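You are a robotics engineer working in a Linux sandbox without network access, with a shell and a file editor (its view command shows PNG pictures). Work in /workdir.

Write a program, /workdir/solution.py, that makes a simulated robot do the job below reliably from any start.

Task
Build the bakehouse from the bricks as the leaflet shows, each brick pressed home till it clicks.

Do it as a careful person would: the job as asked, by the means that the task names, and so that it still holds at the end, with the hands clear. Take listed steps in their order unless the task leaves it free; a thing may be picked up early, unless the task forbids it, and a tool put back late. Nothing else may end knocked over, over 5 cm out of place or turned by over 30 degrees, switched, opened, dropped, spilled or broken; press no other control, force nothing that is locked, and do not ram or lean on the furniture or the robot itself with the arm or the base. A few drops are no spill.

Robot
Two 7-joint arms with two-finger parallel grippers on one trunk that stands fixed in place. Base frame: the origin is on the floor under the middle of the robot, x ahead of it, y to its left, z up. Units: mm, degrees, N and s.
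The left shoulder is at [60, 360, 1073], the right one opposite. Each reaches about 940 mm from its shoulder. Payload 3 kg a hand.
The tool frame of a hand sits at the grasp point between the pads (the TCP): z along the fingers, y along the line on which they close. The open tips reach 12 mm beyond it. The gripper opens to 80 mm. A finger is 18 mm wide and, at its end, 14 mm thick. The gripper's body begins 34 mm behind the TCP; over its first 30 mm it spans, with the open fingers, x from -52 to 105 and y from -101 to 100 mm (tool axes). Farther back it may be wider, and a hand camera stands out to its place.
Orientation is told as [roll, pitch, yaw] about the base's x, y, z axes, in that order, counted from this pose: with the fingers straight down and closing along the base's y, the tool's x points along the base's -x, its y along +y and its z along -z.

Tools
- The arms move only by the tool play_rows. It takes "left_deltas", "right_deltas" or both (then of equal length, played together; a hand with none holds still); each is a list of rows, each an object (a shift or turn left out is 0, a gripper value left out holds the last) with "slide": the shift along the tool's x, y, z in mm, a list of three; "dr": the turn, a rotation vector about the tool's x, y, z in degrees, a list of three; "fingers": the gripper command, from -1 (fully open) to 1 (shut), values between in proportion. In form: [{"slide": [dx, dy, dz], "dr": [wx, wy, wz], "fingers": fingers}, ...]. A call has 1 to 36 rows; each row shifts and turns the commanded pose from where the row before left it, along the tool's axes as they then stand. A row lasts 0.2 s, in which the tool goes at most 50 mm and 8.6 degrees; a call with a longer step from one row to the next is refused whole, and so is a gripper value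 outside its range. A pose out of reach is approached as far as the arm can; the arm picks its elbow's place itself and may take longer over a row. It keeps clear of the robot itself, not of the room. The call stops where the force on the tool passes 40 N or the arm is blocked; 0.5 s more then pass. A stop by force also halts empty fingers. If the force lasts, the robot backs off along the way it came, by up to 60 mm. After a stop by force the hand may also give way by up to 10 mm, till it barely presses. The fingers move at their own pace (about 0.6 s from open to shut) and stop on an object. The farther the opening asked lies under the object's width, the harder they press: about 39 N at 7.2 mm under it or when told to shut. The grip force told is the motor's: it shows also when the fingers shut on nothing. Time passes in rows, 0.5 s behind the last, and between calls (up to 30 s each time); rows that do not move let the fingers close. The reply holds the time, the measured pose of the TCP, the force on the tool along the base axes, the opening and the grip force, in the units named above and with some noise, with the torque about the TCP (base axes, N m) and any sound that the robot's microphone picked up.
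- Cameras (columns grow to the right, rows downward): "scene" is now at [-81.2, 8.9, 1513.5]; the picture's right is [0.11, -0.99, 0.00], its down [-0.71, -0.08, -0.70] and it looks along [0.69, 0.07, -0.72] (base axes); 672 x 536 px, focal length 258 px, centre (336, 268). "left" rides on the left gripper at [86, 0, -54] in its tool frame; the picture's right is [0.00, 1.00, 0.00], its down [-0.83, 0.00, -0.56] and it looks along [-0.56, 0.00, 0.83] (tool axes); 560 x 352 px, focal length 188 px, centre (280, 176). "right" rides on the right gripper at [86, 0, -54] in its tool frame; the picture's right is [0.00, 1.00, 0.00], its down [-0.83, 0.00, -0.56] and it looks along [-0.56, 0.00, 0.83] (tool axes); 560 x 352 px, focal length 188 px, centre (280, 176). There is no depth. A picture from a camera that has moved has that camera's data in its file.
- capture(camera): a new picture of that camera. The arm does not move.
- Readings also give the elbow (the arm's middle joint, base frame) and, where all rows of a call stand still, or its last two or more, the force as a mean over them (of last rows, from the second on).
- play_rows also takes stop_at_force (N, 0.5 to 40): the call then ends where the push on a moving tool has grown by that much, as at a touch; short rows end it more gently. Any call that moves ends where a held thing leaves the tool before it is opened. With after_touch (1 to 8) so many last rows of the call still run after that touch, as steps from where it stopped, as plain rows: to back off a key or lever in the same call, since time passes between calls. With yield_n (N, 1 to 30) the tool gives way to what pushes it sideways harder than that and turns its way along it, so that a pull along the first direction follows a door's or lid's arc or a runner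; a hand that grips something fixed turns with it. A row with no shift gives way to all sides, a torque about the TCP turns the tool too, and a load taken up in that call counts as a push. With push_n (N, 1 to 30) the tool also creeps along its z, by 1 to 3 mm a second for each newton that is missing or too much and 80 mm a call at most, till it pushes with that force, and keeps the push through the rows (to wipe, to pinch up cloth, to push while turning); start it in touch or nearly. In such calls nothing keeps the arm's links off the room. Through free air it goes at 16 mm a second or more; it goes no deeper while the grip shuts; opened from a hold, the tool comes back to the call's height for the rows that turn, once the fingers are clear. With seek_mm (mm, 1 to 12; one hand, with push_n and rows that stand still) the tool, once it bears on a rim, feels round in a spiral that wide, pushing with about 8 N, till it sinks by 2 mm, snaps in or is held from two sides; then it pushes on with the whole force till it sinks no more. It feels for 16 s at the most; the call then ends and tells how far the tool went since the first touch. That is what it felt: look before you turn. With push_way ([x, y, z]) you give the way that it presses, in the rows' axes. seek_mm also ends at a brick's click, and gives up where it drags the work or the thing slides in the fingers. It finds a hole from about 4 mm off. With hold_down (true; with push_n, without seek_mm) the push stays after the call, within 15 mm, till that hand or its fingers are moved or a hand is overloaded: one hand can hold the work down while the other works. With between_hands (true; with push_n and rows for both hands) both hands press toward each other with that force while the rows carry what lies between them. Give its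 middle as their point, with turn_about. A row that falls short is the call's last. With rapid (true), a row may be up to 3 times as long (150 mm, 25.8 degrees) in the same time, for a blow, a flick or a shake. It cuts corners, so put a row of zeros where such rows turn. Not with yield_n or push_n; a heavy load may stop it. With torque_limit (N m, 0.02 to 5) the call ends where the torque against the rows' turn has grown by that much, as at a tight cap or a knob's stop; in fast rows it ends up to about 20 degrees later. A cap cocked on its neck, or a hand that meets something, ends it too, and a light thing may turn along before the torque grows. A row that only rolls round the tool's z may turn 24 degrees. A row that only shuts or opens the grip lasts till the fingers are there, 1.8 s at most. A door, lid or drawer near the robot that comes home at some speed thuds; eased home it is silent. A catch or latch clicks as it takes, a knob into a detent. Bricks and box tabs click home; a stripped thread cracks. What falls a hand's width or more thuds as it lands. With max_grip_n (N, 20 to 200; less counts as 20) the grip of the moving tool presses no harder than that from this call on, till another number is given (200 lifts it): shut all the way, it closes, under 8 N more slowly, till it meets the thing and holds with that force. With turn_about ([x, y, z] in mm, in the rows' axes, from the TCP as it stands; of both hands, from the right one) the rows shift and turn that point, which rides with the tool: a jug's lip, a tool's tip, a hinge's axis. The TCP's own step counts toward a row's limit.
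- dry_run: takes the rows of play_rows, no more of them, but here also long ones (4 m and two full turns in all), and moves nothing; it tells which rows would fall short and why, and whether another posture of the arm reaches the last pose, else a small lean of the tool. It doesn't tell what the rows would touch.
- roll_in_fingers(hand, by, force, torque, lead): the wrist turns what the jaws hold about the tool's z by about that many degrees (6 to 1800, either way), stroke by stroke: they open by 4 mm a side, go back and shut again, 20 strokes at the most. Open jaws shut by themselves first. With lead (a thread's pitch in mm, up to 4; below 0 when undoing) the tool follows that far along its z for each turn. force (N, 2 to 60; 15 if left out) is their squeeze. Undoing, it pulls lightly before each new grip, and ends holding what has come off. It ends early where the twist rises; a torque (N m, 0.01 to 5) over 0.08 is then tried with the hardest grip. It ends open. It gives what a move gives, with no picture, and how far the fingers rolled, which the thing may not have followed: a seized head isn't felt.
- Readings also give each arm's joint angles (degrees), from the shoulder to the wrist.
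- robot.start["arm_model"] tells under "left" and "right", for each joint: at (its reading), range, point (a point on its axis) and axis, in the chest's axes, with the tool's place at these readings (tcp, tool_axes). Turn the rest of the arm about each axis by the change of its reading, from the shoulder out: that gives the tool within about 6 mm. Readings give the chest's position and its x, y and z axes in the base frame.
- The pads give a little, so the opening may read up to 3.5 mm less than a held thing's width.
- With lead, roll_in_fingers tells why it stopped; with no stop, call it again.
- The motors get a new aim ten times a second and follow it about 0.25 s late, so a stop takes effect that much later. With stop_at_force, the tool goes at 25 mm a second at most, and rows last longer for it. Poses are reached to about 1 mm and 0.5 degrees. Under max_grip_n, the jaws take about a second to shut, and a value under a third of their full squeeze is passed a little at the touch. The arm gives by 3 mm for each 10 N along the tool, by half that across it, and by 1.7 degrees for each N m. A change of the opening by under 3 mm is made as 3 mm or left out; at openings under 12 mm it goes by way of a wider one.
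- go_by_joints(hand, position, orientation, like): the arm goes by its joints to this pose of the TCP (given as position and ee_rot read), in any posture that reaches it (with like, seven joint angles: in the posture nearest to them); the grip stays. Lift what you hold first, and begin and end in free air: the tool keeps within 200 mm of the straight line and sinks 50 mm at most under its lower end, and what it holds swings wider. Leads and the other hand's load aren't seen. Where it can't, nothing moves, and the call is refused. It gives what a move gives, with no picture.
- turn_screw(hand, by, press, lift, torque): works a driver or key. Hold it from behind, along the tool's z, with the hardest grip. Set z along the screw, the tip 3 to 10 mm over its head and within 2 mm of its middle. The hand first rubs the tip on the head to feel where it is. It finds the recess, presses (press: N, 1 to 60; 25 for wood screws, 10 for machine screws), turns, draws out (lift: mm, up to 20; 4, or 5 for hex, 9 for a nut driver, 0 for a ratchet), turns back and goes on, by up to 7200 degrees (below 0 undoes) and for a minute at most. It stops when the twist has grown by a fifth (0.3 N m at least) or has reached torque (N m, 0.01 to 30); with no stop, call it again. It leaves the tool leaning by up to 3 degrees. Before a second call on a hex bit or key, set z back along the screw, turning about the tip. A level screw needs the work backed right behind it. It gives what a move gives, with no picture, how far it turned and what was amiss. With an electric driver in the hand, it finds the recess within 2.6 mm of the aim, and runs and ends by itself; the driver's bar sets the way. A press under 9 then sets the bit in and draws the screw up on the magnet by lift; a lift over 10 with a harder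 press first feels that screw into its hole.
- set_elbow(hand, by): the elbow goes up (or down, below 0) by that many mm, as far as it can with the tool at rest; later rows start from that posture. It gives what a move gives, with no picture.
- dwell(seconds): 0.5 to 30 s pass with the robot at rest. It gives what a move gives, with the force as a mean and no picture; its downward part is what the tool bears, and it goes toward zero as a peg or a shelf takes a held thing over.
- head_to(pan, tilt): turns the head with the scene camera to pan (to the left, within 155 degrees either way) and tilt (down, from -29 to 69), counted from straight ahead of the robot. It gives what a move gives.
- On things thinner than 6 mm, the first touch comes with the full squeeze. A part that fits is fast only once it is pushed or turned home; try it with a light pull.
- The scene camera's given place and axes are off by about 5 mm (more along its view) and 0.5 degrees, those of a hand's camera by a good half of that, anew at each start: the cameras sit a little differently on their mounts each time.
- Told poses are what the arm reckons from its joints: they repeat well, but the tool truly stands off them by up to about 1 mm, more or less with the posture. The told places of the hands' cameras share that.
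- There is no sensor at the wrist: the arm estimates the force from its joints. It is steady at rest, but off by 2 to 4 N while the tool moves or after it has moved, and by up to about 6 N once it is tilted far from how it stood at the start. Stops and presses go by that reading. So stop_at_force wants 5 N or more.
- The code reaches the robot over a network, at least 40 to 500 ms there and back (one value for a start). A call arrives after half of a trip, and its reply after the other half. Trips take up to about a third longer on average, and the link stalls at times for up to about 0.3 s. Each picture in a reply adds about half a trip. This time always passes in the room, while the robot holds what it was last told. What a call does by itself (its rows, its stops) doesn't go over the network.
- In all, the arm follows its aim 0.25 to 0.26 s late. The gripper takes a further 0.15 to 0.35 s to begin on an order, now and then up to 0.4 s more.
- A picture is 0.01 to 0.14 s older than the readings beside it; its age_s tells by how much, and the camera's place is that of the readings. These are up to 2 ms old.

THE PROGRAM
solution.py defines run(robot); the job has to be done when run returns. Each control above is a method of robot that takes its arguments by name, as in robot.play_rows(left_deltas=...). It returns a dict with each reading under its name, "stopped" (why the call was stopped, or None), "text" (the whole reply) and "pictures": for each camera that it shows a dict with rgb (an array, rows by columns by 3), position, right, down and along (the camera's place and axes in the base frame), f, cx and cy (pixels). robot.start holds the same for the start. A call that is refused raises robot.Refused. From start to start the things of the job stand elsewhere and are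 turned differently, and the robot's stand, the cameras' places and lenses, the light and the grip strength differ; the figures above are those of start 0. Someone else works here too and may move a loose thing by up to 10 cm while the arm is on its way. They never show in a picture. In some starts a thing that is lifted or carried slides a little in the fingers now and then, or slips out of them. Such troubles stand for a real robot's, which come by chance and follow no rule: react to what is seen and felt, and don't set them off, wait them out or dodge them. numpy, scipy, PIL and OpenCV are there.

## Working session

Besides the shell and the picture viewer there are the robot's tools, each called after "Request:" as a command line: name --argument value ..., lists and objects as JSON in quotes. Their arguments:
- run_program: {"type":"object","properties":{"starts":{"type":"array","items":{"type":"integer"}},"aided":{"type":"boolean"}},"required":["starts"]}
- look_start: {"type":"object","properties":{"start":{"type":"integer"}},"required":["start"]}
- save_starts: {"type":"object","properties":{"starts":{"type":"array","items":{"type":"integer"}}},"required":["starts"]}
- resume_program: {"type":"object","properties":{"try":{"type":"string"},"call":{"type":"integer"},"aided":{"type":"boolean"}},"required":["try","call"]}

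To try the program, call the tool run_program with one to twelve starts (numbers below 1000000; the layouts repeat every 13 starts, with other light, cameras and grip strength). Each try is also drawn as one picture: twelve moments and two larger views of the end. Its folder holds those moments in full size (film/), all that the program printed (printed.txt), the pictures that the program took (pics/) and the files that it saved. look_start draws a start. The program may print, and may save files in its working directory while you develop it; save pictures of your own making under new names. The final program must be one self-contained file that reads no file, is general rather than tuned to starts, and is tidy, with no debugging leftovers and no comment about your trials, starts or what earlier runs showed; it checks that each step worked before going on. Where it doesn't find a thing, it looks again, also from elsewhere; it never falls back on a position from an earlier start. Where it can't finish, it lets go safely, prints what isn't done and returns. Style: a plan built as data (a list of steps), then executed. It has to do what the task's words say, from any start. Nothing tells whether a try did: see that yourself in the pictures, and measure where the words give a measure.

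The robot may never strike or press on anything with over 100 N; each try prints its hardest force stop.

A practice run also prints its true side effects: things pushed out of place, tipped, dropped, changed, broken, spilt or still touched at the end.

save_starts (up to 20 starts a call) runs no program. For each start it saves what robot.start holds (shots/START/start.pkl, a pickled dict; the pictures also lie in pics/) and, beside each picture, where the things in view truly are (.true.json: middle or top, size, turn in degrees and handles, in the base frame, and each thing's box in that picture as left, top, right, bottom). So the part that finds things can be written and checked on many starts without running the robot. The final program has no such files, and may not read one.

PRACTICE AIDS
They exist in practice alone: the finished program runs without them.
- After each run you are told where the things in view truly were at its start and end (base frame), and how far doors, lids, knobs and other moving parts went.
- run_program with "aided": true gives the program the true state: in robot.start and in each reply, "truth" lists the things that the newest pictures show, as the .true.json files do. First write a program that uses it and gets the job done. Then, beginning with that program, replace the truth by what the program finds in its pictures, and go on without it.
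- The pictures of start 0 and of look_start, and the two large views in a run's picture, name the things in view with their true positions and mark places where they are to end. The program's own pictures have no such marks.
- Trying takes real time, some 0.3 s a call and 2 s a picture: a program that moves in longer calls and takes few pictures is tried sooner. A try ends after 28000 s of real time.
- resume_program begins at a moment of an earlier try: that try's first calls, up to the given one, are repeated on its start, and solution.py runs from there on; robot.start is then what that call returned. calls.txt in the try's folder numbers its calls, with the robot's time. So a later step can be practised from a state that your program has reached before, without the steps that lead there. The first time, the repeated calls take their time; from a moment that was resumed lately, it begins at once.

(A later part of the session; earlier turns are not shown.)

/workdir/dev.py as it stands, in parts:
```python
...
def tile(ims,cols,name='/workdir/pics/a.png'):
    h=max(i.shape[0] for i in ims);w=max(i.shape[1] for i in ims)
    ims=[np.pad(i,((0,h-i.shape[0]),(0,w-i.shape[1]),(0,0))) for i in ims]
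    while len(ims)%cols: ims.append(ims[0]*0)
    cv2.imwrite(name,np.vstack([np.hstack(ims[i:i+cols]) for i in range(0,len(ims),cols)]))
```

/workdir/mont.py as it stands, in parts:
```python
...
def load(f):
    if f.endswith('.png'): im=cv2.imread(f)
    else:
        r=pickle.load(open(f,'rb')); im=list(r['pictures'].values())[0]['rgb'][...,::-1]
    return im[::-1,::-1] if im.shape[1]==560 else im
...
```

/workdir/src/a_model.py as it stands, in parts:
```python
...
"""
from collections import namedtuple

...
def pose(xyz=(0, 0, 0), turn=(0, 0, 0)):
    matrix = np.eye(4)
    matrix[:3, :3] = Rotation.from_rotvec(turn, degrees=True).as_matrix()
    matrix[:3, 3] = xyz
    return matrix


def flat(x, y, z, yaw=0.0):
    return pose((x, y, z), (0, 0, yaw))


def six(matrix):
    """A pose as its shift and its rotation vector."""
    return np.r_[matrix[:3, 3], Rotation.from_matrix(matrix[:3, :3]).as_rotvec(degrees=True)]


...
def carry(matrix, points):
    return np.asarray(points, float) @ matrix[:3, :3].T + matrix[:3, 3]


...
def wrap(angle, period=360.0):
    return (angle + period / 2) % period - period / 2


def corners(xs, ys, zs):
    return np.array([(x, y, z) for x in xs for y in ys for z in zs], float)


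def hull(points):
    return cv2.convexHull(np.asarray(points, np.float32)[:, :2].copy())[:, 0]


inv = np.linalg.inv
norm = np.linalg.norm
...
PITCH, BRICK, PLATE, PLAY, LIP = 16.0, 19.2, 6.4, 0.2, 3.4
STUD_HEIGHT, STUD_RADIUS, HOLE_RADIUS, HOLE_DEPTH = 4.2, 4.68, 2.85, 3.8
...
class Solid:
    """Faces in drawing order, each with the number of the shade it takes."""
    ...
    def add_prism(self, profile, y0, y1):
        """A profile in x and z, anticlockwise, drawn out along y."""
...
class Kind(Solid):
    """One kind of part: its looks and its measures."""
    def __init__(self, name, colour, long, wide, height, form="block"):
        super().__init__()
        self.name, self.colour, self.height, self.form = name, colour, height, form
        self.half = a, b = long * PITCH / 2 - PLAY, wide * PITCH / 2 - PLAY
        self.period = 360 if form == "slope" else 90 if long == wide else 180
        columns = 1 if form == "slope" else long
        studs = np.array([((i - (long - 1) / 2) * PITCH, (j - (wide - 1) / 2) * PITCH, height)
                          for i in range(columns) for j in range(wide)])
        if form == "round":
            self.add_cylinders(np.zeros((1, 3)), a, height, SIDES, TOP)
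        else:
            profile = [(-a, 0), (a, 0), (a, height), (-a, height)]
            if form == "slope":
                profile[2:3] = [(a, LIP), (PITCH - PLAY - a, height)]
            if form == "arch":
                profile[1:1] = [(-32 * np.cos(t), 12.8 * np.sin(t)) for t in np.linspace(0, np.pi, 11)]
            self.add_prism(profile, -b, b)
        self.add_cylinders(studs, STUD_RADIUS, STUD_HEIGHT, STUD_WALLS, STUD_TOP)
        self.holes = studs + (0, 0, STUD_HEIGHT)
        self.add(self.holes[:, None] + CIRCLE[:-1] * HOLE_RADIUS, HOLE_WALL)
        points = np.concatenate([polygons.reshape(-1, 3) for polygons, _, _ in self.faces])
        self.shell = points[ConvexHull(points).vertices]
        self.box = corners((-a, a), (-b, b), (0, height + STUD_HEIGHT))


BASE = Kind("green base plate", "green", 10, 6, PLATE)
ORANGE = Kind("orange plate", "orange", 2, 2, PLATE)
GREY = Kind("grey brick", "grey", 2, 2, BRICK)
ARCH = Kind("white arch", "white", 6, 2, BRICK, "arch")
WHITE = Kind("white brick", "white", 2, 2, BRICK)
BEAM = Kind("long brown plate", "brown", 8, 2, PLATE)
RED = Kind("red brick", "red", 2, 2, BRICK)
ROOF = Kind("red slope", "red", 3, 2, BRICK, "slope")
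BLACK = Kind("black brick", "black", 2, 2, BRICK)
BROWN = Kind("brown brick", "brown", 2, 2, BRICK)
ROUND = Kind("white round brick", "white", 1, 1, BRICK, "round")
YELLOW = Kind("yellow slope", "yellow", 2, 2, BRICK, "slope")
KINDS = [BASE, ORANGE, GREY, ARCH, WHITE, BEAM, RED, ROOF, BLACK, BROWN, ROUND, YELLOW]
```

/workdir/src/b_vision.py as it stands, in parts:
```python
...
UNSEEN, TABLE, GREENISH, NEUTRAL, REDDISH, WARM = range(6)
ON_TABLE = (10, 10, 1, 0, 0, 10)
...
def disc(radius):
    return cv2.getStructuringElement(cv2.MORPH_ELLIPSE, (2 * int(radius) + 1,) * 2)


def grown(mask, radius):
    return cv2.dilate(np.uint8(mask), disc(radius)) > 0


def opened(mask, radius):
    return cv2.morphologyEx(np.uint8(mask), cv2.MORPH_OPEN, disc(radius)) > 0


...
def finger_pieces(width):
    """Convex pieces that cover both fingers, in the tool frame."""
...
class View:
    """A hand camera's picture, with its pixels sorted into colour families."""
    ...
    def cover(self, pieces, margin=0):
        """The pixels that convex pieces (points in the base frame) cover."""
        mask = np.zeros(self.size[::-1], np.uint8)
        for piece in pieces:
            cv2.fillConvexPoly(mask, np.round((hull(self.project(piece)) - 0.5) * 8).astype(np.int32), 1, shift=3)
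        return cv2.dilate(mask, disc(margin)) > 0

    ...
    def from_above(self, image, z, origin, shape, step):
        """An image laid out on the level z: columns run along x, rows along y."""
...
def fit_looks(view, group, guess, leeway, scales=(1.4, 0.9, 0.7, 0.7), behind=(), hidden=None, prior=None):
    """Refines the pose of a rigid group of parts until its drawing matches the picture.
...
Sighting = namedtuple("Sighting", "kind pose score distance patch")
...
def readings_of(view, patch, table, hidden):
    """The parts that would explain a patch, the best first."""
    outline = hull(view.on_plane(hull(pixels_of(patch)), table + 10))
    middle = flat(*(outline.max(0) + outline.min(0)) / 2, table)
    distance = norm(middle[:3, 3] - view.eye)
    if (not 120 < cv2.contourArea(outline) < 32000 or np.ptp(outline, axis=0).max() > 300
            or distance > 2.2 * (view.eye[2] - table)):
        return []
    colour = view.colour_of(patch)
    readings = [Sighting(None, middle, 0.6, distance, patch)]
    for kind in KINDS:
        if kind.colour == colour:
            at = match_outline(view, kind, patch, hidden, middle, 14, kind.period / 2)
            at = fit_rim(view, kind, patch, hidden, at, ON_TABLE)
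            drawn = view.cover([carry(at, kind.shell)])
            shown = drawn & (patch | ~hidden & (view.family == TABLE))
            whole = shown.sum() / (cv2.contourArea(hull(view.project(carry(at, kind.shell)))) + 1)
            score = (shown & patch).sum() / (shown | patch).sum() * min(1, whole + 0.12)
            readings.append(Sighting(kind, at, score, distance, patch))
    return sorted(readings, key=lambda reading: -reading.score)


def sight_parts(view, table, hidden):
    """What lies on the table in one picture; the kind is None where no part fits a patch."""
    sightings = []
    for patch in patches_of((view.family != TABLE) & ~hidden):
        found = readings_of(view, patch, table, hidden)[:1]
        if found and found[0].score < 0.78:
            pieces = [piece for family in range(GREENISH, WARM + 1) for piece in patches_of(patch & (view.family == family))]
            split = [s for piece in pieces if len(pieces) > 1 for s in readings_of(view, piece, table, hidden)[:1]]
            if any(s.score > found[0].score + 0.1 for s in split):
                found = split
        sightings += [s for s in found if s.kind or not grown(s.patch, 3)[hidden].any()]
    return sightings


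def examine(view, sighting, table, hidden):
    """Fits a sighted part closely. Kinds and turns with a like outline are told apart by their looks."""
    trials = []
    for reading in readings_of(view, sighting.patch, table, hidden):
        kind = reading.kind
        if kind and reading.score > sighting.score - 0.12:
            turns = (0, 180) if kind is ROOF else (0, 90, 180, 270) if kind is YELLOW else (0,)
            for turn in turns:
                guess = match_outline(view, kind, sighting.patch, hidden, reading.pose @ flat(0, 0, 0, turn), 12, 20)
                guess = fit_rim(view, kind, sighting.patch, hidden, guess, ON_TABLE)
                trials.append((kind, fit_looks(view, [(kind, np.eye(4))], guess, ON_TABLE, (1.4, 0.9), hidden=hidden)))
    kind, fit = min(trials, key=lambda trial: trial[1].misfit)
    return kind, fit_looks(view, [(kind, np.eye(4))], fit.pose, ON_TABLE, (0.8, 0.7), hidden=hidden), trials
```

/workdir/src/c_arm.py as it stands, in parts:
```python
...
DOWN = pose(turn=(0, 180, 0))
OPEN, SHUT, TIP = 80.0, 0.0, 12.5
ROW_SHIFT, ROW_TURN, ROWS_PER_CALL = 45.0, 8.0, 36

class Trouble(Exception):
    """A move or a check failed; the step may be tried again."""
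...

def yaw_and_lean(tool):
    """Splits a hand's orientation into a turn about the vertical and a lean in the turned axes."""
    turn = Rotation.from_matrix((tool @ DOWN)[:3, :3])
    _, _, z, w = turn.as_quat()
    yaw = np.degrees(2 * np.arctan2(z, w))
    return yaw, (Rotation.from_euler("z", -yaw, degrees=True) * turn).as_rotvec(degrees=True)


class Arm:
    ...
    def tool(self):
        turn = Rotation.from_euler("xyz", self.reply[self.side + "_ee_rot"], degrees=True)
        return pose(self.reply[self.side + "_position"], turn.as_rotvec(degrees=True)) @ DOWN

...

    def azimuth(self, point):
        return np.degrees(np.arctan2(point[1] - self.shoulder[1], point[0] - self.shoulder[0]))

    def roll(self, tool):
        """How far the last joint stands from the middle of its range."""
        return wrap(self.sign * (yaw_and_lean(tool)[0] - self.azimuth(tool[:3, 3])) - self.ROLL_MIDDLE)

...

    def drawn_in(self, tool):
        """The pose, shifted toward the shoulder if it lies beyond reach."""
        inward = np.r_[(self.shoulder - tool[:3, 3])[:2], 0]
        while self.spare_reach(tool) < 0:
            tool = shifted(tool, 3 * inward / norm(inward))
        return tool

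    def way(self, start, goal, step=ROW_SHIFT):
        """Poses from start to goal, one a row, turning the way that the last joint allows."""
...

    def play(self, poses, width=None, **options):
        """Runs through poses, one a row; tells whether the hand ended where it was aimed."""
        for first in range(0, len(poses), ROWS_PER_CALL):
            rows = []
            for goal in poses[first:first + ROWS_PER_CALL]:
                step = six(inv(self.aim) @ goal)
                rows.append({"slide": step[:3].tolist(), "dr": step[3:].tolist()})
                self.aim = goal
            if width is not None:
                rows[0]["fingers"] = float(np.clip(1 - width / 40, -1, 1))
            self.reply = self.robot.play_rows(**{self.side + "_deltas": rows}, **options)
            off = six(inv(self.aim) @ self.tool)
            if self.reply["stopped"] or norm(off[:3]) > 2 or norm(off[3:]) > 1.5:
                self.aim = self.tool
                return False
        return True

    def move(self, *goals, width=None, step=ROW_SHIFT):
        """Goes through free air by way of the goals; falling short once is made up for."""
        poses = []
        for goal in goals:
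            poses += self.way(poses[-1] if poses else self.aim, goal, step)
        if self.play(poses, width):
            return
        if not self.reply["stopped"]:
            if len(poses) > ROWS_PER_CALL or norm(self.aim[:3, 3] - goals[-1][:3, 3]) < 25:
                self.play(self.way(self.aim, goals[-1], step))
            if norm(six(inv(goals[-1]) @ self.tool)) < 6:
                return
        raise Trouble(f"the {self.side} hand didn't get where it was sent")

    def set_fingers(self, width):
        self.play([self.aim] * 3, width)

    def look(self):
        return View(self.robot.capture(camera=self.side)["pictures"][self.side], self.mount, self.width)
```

```bash
cd /workdir && python - <<'E'
from dev import *
import itertools
P=[pickle.load(open(f'runs/005_start8/leaf_{k}.pkl','rb'))['pictures']['right'] for k in range(5)]+[pickle.load(open(f,'rb'))['pictures'].get('right') for f in sorted(glob.glob('runs/004_start8/leaf_*.pkl'))]
V=[View(p,np.eye(4),80) for p in P if p is not None]
sift=cv2.SIFT_create();F=[sift.detectAndCompute(cv2.resize(cv2.cvtColor(v.rgb.astype(np.uint8),cv2.COLOR_RGB2GRAY),None,fx=2,fy=2),cv2.resize(np.uint8(~grown(v.hand,8)),None,fx=2,fy=2)) for v in V]
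X=[]
for i,j in itertools.combinations(range(len(V)),2):
    if not 40<norm(V[i].eye-V[j].eye)<200: continue
    for m,n in cv2.BFMatcher().knnMatch(F[i][1],F[j][1],k=2):
        if m.distance<0.6*n.distance:
            A=np.zeros((3,3));b=np.zeros(3);R=[]
            for v,pt in ((V[i],F[i][0][m.queryIdx].pt),(V[j],F[j][0][m.trainIdx].pt)):
                r=v.camera[:3,:3]@np.r_[((np.array(pt)+.5)/2-v.centre)/v.focal,1];r/=norm(r);M=np.eye(3)-np.outer(r,r);A+=M;b+=M@v.eye;R.append((M,v.eye))
            x=np.linalg.solve(A,b)
            if norm(R[0][0]@(x-R[0][1]))<1.5 and 900<x[0]<1200 and 750<x[2]<1050: X.append(x)
X=np.array(X);r=least_squares(lambda p:X[:,0]-p[0]-p[1]*X[:,1]-p[2]*(X[:,2]-740),[960,0,0],loss='cauchy',f_scale=2);print(len(X),r.x,np.degrees(np.arctan(r.x[2])),np.median(abs(r.fun)))
E
```

```text
5329 [992.39  -0.07   0.57] 29.49900962824678 2.861914599554879
```

```bash
cd /workdir && sed -n '/^def run/,$p' runs/006_start9/solution.py | cut -c1-220; grep -v "^{" runs/006_start9/printed.txt | cut -c1-200 | head -24
```

```text
def run(robot):
    b=Bot(robot);h='right'
    tr=robot.start['truth']
    pl=find(tr,'green base plate')
    def site(u,v):
        a=np.radians(pl['yaw']);return np.array(pl['centre'][:2])+np.array([u*np.cos(a)-v*np.sin(a),u*np.sin(a)+v*np.cos(a)])
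    k=0
    for name,near,uv,off,mode in (('grey two-by-two brick',(595,-432),(16,16),(0,0),'push'),('red two-by-two brick',(654,-520),(-48,16),(1.5,1.5),'push'),('white two-by-two brick',(786,-281),(64,-32),(2.5,-1.5),'seek')):
        k+=1
        t=find(tr,name,near);c=t['centre'];yaw=wrap(t['yaw'],90)
        R=rot_of([0,0,yaw])
        brief(b.move(h,[c[0],c[1],820],R,fcmd(56)),h,'above')
        b.snap(h,f'pre{k}')
        brief(b.move(h,[c[0],c[1],760],R,step=25),h,'down')
        brief(b.play(h,[{'fingers':1}]),h,'grip')
        brief(b.move(h,[c[0],c[1],820],R),h,'up')
        b.snap(h,f'held{k}')
        s=site(*uv)+off;R=rot_of([0,0,wrap(pl['yaw'],90)])
        brief(b.move(h,[s[0],s[1],820],R),h,'over %s'%s)
        brief(b.move(h,[s[0],s[1],774],R),h,'near')
        brief(b.move(h,[s[0],s[1],773],R),h,'near')
        b.snap(h,f'near{k}')
        if mode=='push':
            for f in (5,10,15,20,30):
                brief(b.play(h,[{}]*5,push_n=f),h,'push %d'%f)
        else:
            brief(b.play(h,[{}]*2,push_n=25,seek_mm=4),h,'seek')
            print(b.last['text']);print(b.last.keys())
        b.snap(h,f'in{k}')
        brief(b.play(h,[{'fingers':fcmd(44)}]),h,'open')
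        p,R=b.pose(h)
        brief(b.move(h,p+[0,0,60],R),h,'up')
        r=robot.capture(camera=h)
        print(find(r['truth'],name,s),find(r['truth'],'green base plate'))
    brief(b.move(h,[600,-289,950],R),h,'up')
above t 2.3 [594.9, -431.6, 820.5] [0.2, 0.0, -10.0] F [1.1, 2.0, 0.8] T [-0.23, 0.12, 0.14] w 56.0 0.1 | stopped: None []
down t 4.2 [595.6, -432.1, 759.6] [0.2, -0.1, -10.0] F [0.5, 0.4, -0.3] T [-0.16, 0.11, -0.08] w 56.0 0.2 | stopped: None []
grip t 6.2 [595.3, -432.0, 759.2] [-0.2, -0.2, -10.2] F [0.3, 0.8, -0.5] T [-0.2, 0.12, 0.0] w 30.9 38.2 | stopped: None []
up t 7.4 [595.3, -432.0, 819.4] [0.0, 0.2, -9.8] F [0.3, 1.1, -1.2] T [-0.22, -0.02, -0.16] w 30.9 37.6 | stopped: None []
over [ 645. -305.] t 9.6 [645.0, -305.0, 821.3] [-0.1, -0.1, -0.1] F [0.5, -0.1, 0.5] T [-0.02, 0.21, -0.07] w 30.9 37.9 | stopped: None []
near t 10.8 [645.4, -304.9, 773.9] [-0.1, -0.2, -0.1] F [-0.5, 1.1, 0.9] T [-0.14, -0.04, -0.03] w 30.9 37.7 | stopped: None []
near t 11.9 [645.3, -304.7, 772.7] [0.4, 0.4, 0.5] F [-0.5, 0.9, 0.7] T [-0.16, -0.09, -0.23] w 30.9 37.9 | stopped: None []
push 5 t 14.2 [645.5, -305.2, 768.9] [0.4, 0.3, 0.4] F [-1.8, 0.8, 5.2] T [-0.38, -0.08, -0.23] w 30.9 37.4 | stopped: None []
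push 10 t 16.0 [645.4, -305.2, 768.4] [0.4, 0.2, 0.4] F [-1.4, 0.4, 8.6] T [-0.35, -0.06, -0.22] w 30.9 38.4 | stopped: None []
push 15 t 17.9 [645.6, -305.0, 765.8] [0.3, 0.0, 0.4] F [-4.5, 0.6, 14.3] T [-0.4, -0.11, -0.18] w 30.9 38.3 | stopped: None ['heard: click']
push 20 t 19.7 [646.4, -304.9, 765.5] [0.0, -0.2, 0.3] F [-5.1, 0.0, 20.2] T [-0.46, -0.13, -0.14] w 30.9 38.1 | stopped: None []
push 30 t 21.6 [646.7, -304.9, 765.4] [0.1, -0.2, 0.3] F [-9.4, -0.5, 30.7] T [-0.4, -0.02, -0.16] w 30.9 37.7 | stopped: None []
open t 24.4 [647.5, -305.1, 765.4] [0.1, -0.3, 0.2] F [-0.4, 0.4, 0.2] T [-0.35, -0.1, -0.22] w 43.9 0.1 | stopped: None []
up t 25.6 [644.7, -305.3, 810.2] [0.1, 0.2, 0.2] F [0.3, 0.7, 0.0] T [0.12, 0.08, 0.0] w 43.9 0.0 | stopped: None []
above t 28.1 [654.2, -520.1, 819.4] [0.1, 0.2, 5.9] F [1.7, 1.0, -1.0] T [-0.05, 0.38, -0.01] w 55.9 0.1 | stopped: None []
down t 30.0 [654.7, -519.8, 761.0] [0.2, -0.2, 6.0] F [-0.3, 0.8, 0.7] T [-0.18, -0.01, -0.07] w 55.9 0.1 | stopped: None []
grip t 31.6 [654.4, -519.7, 760.7] [0.2, -0.2, 6.0] F [-0.2, 0.9, 0.4] T [-0.18, 0.02, -0.1] w 0.0 22.7 | stopped: None []
up t 32.8 [653.7, -519.5, 819.4] [0.2, -0.2, 6.1] F [1.2, 0.5, 0.2] T [-0.16, 0.16, -0.18] w 0.0 22.6 | stopped: None []
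over [ 646.5 -239.5] t 35.7 [646.6, -239.5, 818.9] [-0.5, 0.1, -0.1] F [1.6, -0.2, -0.8] T [-0.08, 0.21, 0.15] w 0.0 22.6 | stopped: None []
near t 36.9 [646.7, -240.0, 774.7] [0.2, 0.0, 0.0] F [2.2, 0.6, -1.2] T [-0.17, 0.32, 0.13] w 0.0 22.5 | stopped: None []
near t 38.0 [646.9, -238.7, 772.5] [0.2, 0.0, 0.0] F [2.1, 0.6, -0.9] T [-0.24, 0.23, 0.03] w 0.0 22.4 | stopped: None []
push 5 t 40.4 [646.9, -238.7, 763.4] [0.2, -0.1, 0.0] F [0.0, -0.1, 4.8] T [-0.18, 0.0, 0.14] w 0.0 22.3 | stopped: None []
push 10 t 42.3 [647.6, -238.6, 763.3] [0.2, -0.2, 0.0] F [-1.8, 1.0, 11.2] T [-0.16, 0.02, 0.12] w 0.0 22.9 | stopped: None []
push 15 t 44.2 [647.6, -238.6, 763.3] [0.2, -0.2, 0.0] F [-3.6, 0.7, 15.5] T [-0.19, 0.08, 0.14] w 0.0 22.2 | stopped: None []
```

```bash
cd /workdir && python - <<'E'
s=open('src/a_model.py').read()
s=s.replace('''        self.box = corners((-a, a), (-b, b), (0, height + STUD_HEIGHT))
''','''        top = height + STUD_HEIGHT
        self.box = corners((-a, a), (-b, b), (0, top))
        low, ridge = (LIP + 1, 13 - a) if form == "slope" else (top, 0)
        self.column = np.array([(x, y, z) for y in (-b, b)
                                for x, z in ((-a, -200), (a, -200), (a, low), (ridge, top), (-a, top))])
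        self.slant = np.array([top - low, 0, a - ridge]) / np.hypot(top - low, a - ridge)

    def stances(self, at):
        """The poses in which the part looks just as it does in the given one."""
        return [at @ flat(0, 0, 0, yaw) for yaw in range(0, 360, self.period)]
''').replace('self.period = 360 if form == "slope" else 90 if long == wide else 180','self.period = {"slope": 360, "round": 30}.get(form, 90 if long == wide else 180)')
s=s.replace('''KINDS = [BASE, ORANGE, GREY, ARCH, WHITE, BEAM, RED, ROOF, BLACK, BROWN, ROUND, YELLOW]
''','''KINDS = [BASE, ORANGE, GREY, ARCH, WHITE, BEAM, RED, ROOF, BLACK, BROWN, ROUND, YELLOW]
UNKNOWN = Kind("unknown thing", None, 3, 3, 30)
PAD = Solid().add_prism([(-9, -5), (9, -5), (9, 12.5), (-9, 12.5)], -4.7, 4.7)

# ------------------------------------------------------------------------------------------
# The plan: the leaflet's steps on the base plate, each part with its pose in the plate's frame

Step = namedtuple("Step", "number kind at")
PLAN = [
    Step(2, ORANGE, flat(-16, 16, 6.4)),
    Step(3, GREY, flat(-48, 16, 6.4)),
    Step(3, GREY, flat(16, 16, 6.4)),
    Step(4, ARCH, flat(-16, 16, 25.6)),
    Step(5, WHITE, flat(-48, 16, 44.8)),
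    Step(5, WHITE, flat(16, 16, 44.8)),
    Step(6, BEAM, flat(-16, 16, 64.0)),
    Step(7, RED, flat(-16, 16, 70.4)),
    Step(7, ROOF, flat(-56, 16, 70.4, 180)),
    Step(7, ROOF, flat(24, 16, 70.4)),
    Step(8, BLACK, flat(-16, 16, 89.6)),
    Step(9, BROWN, flat(64, -32, 6.4)),
    Step(10, ROUND, flat(-8, 24, 108.8)),
    Step(10, YELLOW, flat(64, -32, 25.6)),
]
''')
open('src/a_model.py','w').write(s)

s=open('src/b_vision.py').read()
s=s.replace("Sighting(None, middle, 0.6, distance, patch)","Sighting(UNKNOWN, middle, 0.65, distance, patch)")
s=s.replace("if s.kind or not grown","if s.kind is not UNKNOWN or not grown")
s=s.replace("the kind is None where no part fits a patch","a patch that no part fits is an unknown thing")
s=s.replace("if kind and reading.score","if kind is not UNKNOWN and reading.score")
s=s.replace('''    return kind, fit_looks(view, [(kind, np.eye(4))], fit.pose, ON_TABLE, (0.8, 0.7), hidden=hidden), trials''','''    return kind, fit_looks(view, [(kind, np.eye(4))], fit.pose, ON_TABLE, (0.8, 0.7), hidden=hidden)''')
open('src/b_vision.py','w').write(s)

s=open('src/c_arm.py').read()
a=s.index('    def azimuth(');b=s.index('    def drawn_in(')
s=s[:a]+'''    def azimuth(self, points):
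        return np.degrees(np.arctan2(points[..., 1] - self.shoulder[1], points[..., 0] - self.shoulder[0]))

    def roll(self, tool, shifts=0):
        """How far the last joint stands from the middle of its range."""
        return wrap(self.sign * (yaw_and_lean(tool)[0] - self.azimuth(tool[:3, 3] + shifts)) - self.ROLL_MIDDLE)

    def spare_reach(self, tool, shifts=0):
        flange = tool[:3, 3] + shifts - 207 * tool[:3, 2] - self.shoulder
        along = flange @ tool[:3, 2]
        return self.WRIST_REACH - np.hypot(np.sqrt((flange ** 2).sum(-1) - along ** 2) - 88, along)

    def reaches(self, tool, shifts=0, spare=0):
        """Whether the arm can take a pose, or that pose under each of several shifts."""
        return (self.spare_reach(tool, shifts) >= spare) & (abs(self.roll(tool, shifts)) <= self.ROLL_RANGE - spare / 2)

'''+s[b:]
s=s.replace('''    turn = Rotation.from_matrix((tool @ DOWN)[:3, :3])
    _, _, z, w = turn.as_quat()
    yaw = np.degrees(2 * np.arctan2(z, w))
    return yaw, (Rotation.from_euler("z", -yaw, degrees=True) * turn).as_rotvec(degrees=True)
''','''    return heading(tool), six(flat(0, 0, 0, -heading(tool)) @ tool @ DOWN)[3:]
''').replace('''def yaw_and_lean(tool):''','''def heading(tool):
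    return np.degrees(np.arctan2(-tool[1, 0] - tool[0, 1], tool[1, 1] - tool[0, 0]))


def yaw_and_lean(tool):''').replace("(yaw_and_lean(tool)[0] - self","(heading(tool) - self")
s=s.replace("ROW_SHIFT, ROW_TURN, ROWS_PER_CALL = 45.0, 8.0, 36","ROW_SHIFT, ROW_TURN, ROWS_PER_CALL = 40.0, 8.0, 36")
a=s.index('    def move(self');b=s.index('    def look(')
s=s[:a]+'''    def move(self, *goals, width=None, step=ROW_SHIFT):
        """Goes through free air by way of the goals; falling a little short is made up for once."""
        poses = []
        for goal in goals:
            poses += self.way(poses[-1] if poses else self.aim, goal, step)
        for first in range(0, len(poses), ROWS_PER_CALL):
            batch = poses[first:first + ROWS_PER_CALL]
            if self.play(batch, width):
                continue
            if not self.reply["stopped"] and norm(self.aim[:3, 3] - batch[-1][:3, 3]) < 40:
                self.play(self.way(self.aim, batch[-1], step))
            if self.reply["stopped"] or norm(six(inv(batch[-1]) @ self.tool)) > 6:
                raise Trouble(f"the {self.side} hand didn't get where it was sent")

    def feel(self, goal, force=6):
        """Goes slowly toward a goal; tells whether the hand touched something on the way."""
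        self.play(self.way(self.aim, goal, 3), stop_at_force=force)
        return bool(self.reply["stopped"])

    def push_down(self, force, poses):
        self.play(poses, push_n=force, push_way=(-self.aim[2, :3]).tolist())

    def set_fingers(self, width):
        self.play([self.aim], width)

'''+s[b:]
a=s.index('    def play(self');b=s.index('    def move(')
s=s[:a]+'''    def play(self, poses, width=None, **options):
        """Runs through poses, one a row; tells whether the hand ended where it was aimed."""
        rows = []
        for goal in poses[:ROWS_PER_CALL]:
            step = six(inv(self.aim) @ goal).round(3)
            rows.append({"slide": step[:3].tolist(), "dr": step[3:].tolist()})
            self.aim = goal
        if width is not None:
            rows[0]["fingers"] = float(np.clip(1 - width / 40, -1, 1))
        self.reply = self.robot.play_rows(**{self.side + "_deltas": rows}, **options)
        off = six(inv(self.aim) @ self.tool)
        if self.reply["stopped"] or norm(off[:3]) > 2.5 or norm(off[3:]) > 1.5:
            self.aim = self.tool
            return False
        return True

'''+s[b:]
open('src/c_arm.py','w').write(s)
E
cat > src/d_map.py <<'E'
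# ------------------------------------------------------------------------------------------
# What is on the table

HAND_BODY = [corners((-22, 22), (-102, 102), (-100, -33)), corners((-53, -20), (-17, 17), (-80, -41)),
             corners((20, 106), (-15, 15), (-100, -46)), corners((-55, 55), (-55, 55), (-220, -100))]
HAND_AXES = np.array([(1, 0, 0), (0, 1, 0), (0, 0, 1), (0, 0.8, 0.6), (0, -0.8, 0.6)])


def hand_pieces(width):
    return np.array(finger_pieces(width) + HAND_BODY)


def footprint(kind, at):
    return hull(carry(at, kind.box))


def distance_between(one, other):
    """The distance between two convex polygons, at least; below 0 where they overlap."""
    edges = np.concatenate([polygon - np.roll(polygon, 1, 0) for polygon in (one, other)])
    normals = edges[:, ::-1] * (1, -1) / (norm(edges, axis=1, keepdims=True) + 1e-9)
    a, b = one @ normals.T, other @ normals.T
    return np.maximum(a.min(0) - b.max(0), b.min(0) - a.max(0)).max()


class Obstacles:
    """Things as convex columns, which a hand that comes from above has to stay clear of."""

    def __init__(self, things):
        things = list(things) or [(UNKNOWN, flat(0, 0, -1e4))]
        self.points = np.array([carry(at, kind.column) for kind, at in things])
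        self.axes = np.array([np.r_[at[:3, :3].T, [at[:3, :3] @ kind.slant]] for kind, at in things])
        self.own = np.einsum("npi,nai->nap", self.points, self.axes)

    def gaps(self, tool, pieces):
        """Each obstacle's least distance from pieces that ride with the tool."""
        def apart(a, b):
            return np.maximum(a.min(-1) - b.max(-1), b.min(-1) - a.max(-1)).max(-1)

        pieces = carry(tool, pieces)
        hand_axes = HAND_AXES @ tool[:3, :3].T
        by_hand = apart((hand_axes @ pieces.transpose(0, 2, 1))[:, None], hand_axes @ self.points.transpose(0, 2, 1))
        by_own = apart(self.axes @ pieces.transpose(0, 2, 1)[:, None], self.own)
        return np.maximum(by_hand, by_own).min(0)

    def gap(self, tool, pieces):
        return self.gaps(tool, pieces).min()


class Slab:
    """A strip of what stands leaning back beyond the free table top: the leaflet."""

    column = np.array([(x, y, z) for y in (-20, 20)
                       for x, z in ((0, -200), (400, -200), (400, 300), (120, 300), (0, 0))], float)
    slant = np.array([-300, 0, 120]) / np.hypot(300, 120)


class Item:
    """Something loose on the table, with what the pictures so far took it for."""

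    def __init__(self, sighting):
        self.votes, self.best = Counter(), {}
        self.add(sighting)

    def add(self, sighting):
        merit = (sighting.score - 0.6) * (300 / sighting.distance) ** 2
        self.votes[sighting.kind] += merit
        if merit > 0.6 * self.best.get(sighting.kind, (0,))[0]:
            self.best[sighting.kind] = (merit, sighting.pose)
        self.kind = max(self.votes, key=self.votes.get)
        self.pose = self.best[self.kind][1]

    def settle(self, kind, at, weight=2.0):
        """Takes a close measurement, which outweighs the sightings so far."""
        self.votes = Counter({other: 0.3 * votes for other, votes in self.votes.items()})
        self.votes[kind] += max(self.votes.values()) + weight
        self.kind, self.pose, self.best[kind] = kind, at, (weight, at)

    @property
    def footprint(self):
        return footprint(self.kind, self.pose)


class TableMap:
    """The table's height, where its top has been seen, and the loose things on it."""

    CORNER, CELL, SHAPE = np.array([300.0, -900.0]), 5.0, (200, 360)

    def __init__(self, height):
        self.height = height
        self.top = np.zeros(self.SHAPE[::-1], np.uint8)
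        self.items = []

    def cells(self, points):
        return np.int32(np.round((points - self.CORNER) / self.CELL))

    def note(self, view, covered):
        """Brings the map up to date with a picture; returns each item with its sighting in it."""
        hidden = view.blind | covered
        bare = (view.family == TABLE) & ~hidden
        laid = view.from_above(opened(bare, 3), self.height, self.CORNER, self.SHAPE, self.CELL)
        reach = cv2.circle(np.zeros_like(self.top), self.cells(view.eye[:2]).tolist(),
                           int(2.5 * (view.eye[2] - self.height) / self.CELL), 1, -1)
        self.top |= (laid > 0.9) & (reach > 0)
        for item in list(self.items):
            core = view.cover([carry(item.pose, corners((-5, 5), (-5, 5), (2, min(item.kind.height, 9))))])
            if (core & bare).sum() > max(5, 0.7 * core.sum()):
                self.items.remove(item)
        seen = {}
        for sighting in sight_parts(view, self.height, hidden):
            outline = footprint(sighting.kind, sighting.pose)
            middle = sighting.pose[:2, 3]
            same = [item for item in self.items if item not in seen and distance_between(item.footprint, outline) < -6]
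            if same:
                item = min(same, key=lambda item: norm(item.pose[:2, 3] - middle))
                item.add(sighting)
            else:
                item = Item(sighting)
                self.items.append(item)
            seen[item] = sighting
        for item in seen:
            self.drop_doubles(item)
        return {item: sighting for item, sighting in seen.items() if item in self.items}

    def drop_doubles(self, item):
        """Of two items in one place, the one with less support goes."""
        for other in list(self.items):
            if other is not item and item in self.items and distance_between(item.footprint, other.footprint) < -12:
                self.items.remove(min(item, other, key=lambda one: one.votes[one.kind]))

    def known_top(self):
        """The table top, with the gaps that things on it leave closed."""
        top = self.top.copy()
        for item in self.items:
            cv2.fillConvexPoly(top, self.cells(item.footprint), 1)
        return cv2.morphologyEx(top, cv2.MORPH_CLOSE, disc(7))

    def backdrop(self):
        """Slabs along the far end of the known top."""
        top, slabs = self.known_top(), []
        for row in range(0, self.SHAPE[1], 8):
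            filled = np.r_[top[row:row + 8].all(0), False]
            if filled.sum() > 20:
                first = np.argmax(filled)
                x, y = self.CORNER + self.CELL * np.array([first + np.argmin(filled[first:]), row + 3.5])
                slabs.append((Slab, flat(x, y, self.height)))
        return slabs
E
sed -i 's/from collections import namedtuple/from collections import Counter, namedtuple/' src/a_model.py
cat > t10.py <<'E'
from dev import *
ims=[]
for s in (3,15,36):
    m=TableMap(740);st=pickle.load(open(f'shots/{s}/start.pkl','rb'))
    V=[View(st['pictures'][c],np.eye(4),80) for c in ('left','right')]
    for f in sorted(glob.glob(f'runs/011_start{s}/v*.pkl')):
        d=pickle.load(open(f,'rb'))
        if d['tag']=='survey': V.append(View(d['pic'],np.eye(4),d['width']))
    for v in V: m.note(v,np.zeros_like(v.hand))
    print(s,len(m.items),[(i.kind.name[:10],round(i.votes[i.kind]/sum(i.votes.values()),1)) for i in m.items])
    im=cv2.cvtColor(m.top*100+m.known_top()*60,cv2.COLOR_GRAY2BGR)
    for i in m.items: cv2.polylines(im,[m.cells(i.footprint)],True,(0,255,255))
    for k,at in m.backdrop(): cv2.circle(im,m.cells(at[:2,3]).tolist(),2,(0,0,255))
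    ims.append(cv2.resize(im,None,fx=2,fy=2,interpolation=cv2.INTER_NEAREST))
tile(ims,3)
E
python t10.py
```

```text
3 17 [('white roun', np.float64(1.0)), ('red brick', np.float64(1.0)), ('red slope', np.float64(1.0)), ('white bric', np.float64(1.0)), ('long brown', np.float64(1.0)), ('grey brick', np.float64(1.0)), ('white bric', np.float64(1.0)), ('orange pla', np.float64(1.0)), ('green base', np.float64(1.0)), ('black bric', np.float64(0.7)), ('white arch', np.float64(1.0)), ('brown bric', np.float64(1.0)), ('white roun', np.float64(1.0)), ('red slope', np.float64(1.0)), ('grey brick', np.float64(1.0)), ('white roun', np.float64(1.0)), ('yellow slo', np.float64(1.0))]
15 15 [('white arch', np.float64(0.9)), ('long brown', np.float64(1.0)), ('white roun', np.float64(1.0)), ('grey brick', np.float64(1.0)), ('green base', np.float64(1.0)), ('yellow slo', np.float64(1.0)), ('brown bric', np.float64(1.0)), ('white bric', np.float64(1.0)), ('grey brick', np.float64(1.0)), ('red brick', np.float64(1.0)), ('red slope', np.float64(1.0)), ('black bric', np.float64(1.0)), ('white bric', np.float64(0.8)), ('red slope', np.float64(1.0)), ('orange pla', np.float64(1.0))]
36 15 [('white arch', np.float64(1.0)), ('long brown', np.float64(1.0)), ('green base', np.float64(1.0)), ('white bric', np.float64(1.0)), ('white bric', np.float64(1.0)), ('orange pla', np.float64(1.0)), ('red slope', np.float64(0.8)), ('brown bric', np.float64(1.0)), ('black bric', np.float64(1.0)), ('grey brick', np.float64(1.0)), ('yellow slo', np.float64(1.0)), ('grey brick', np.float64(1.0)), ('red slope', np.float64(0.8)), ('red brick', np.float64(0.8)), ('white roun', np.float64(0.9))]
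```

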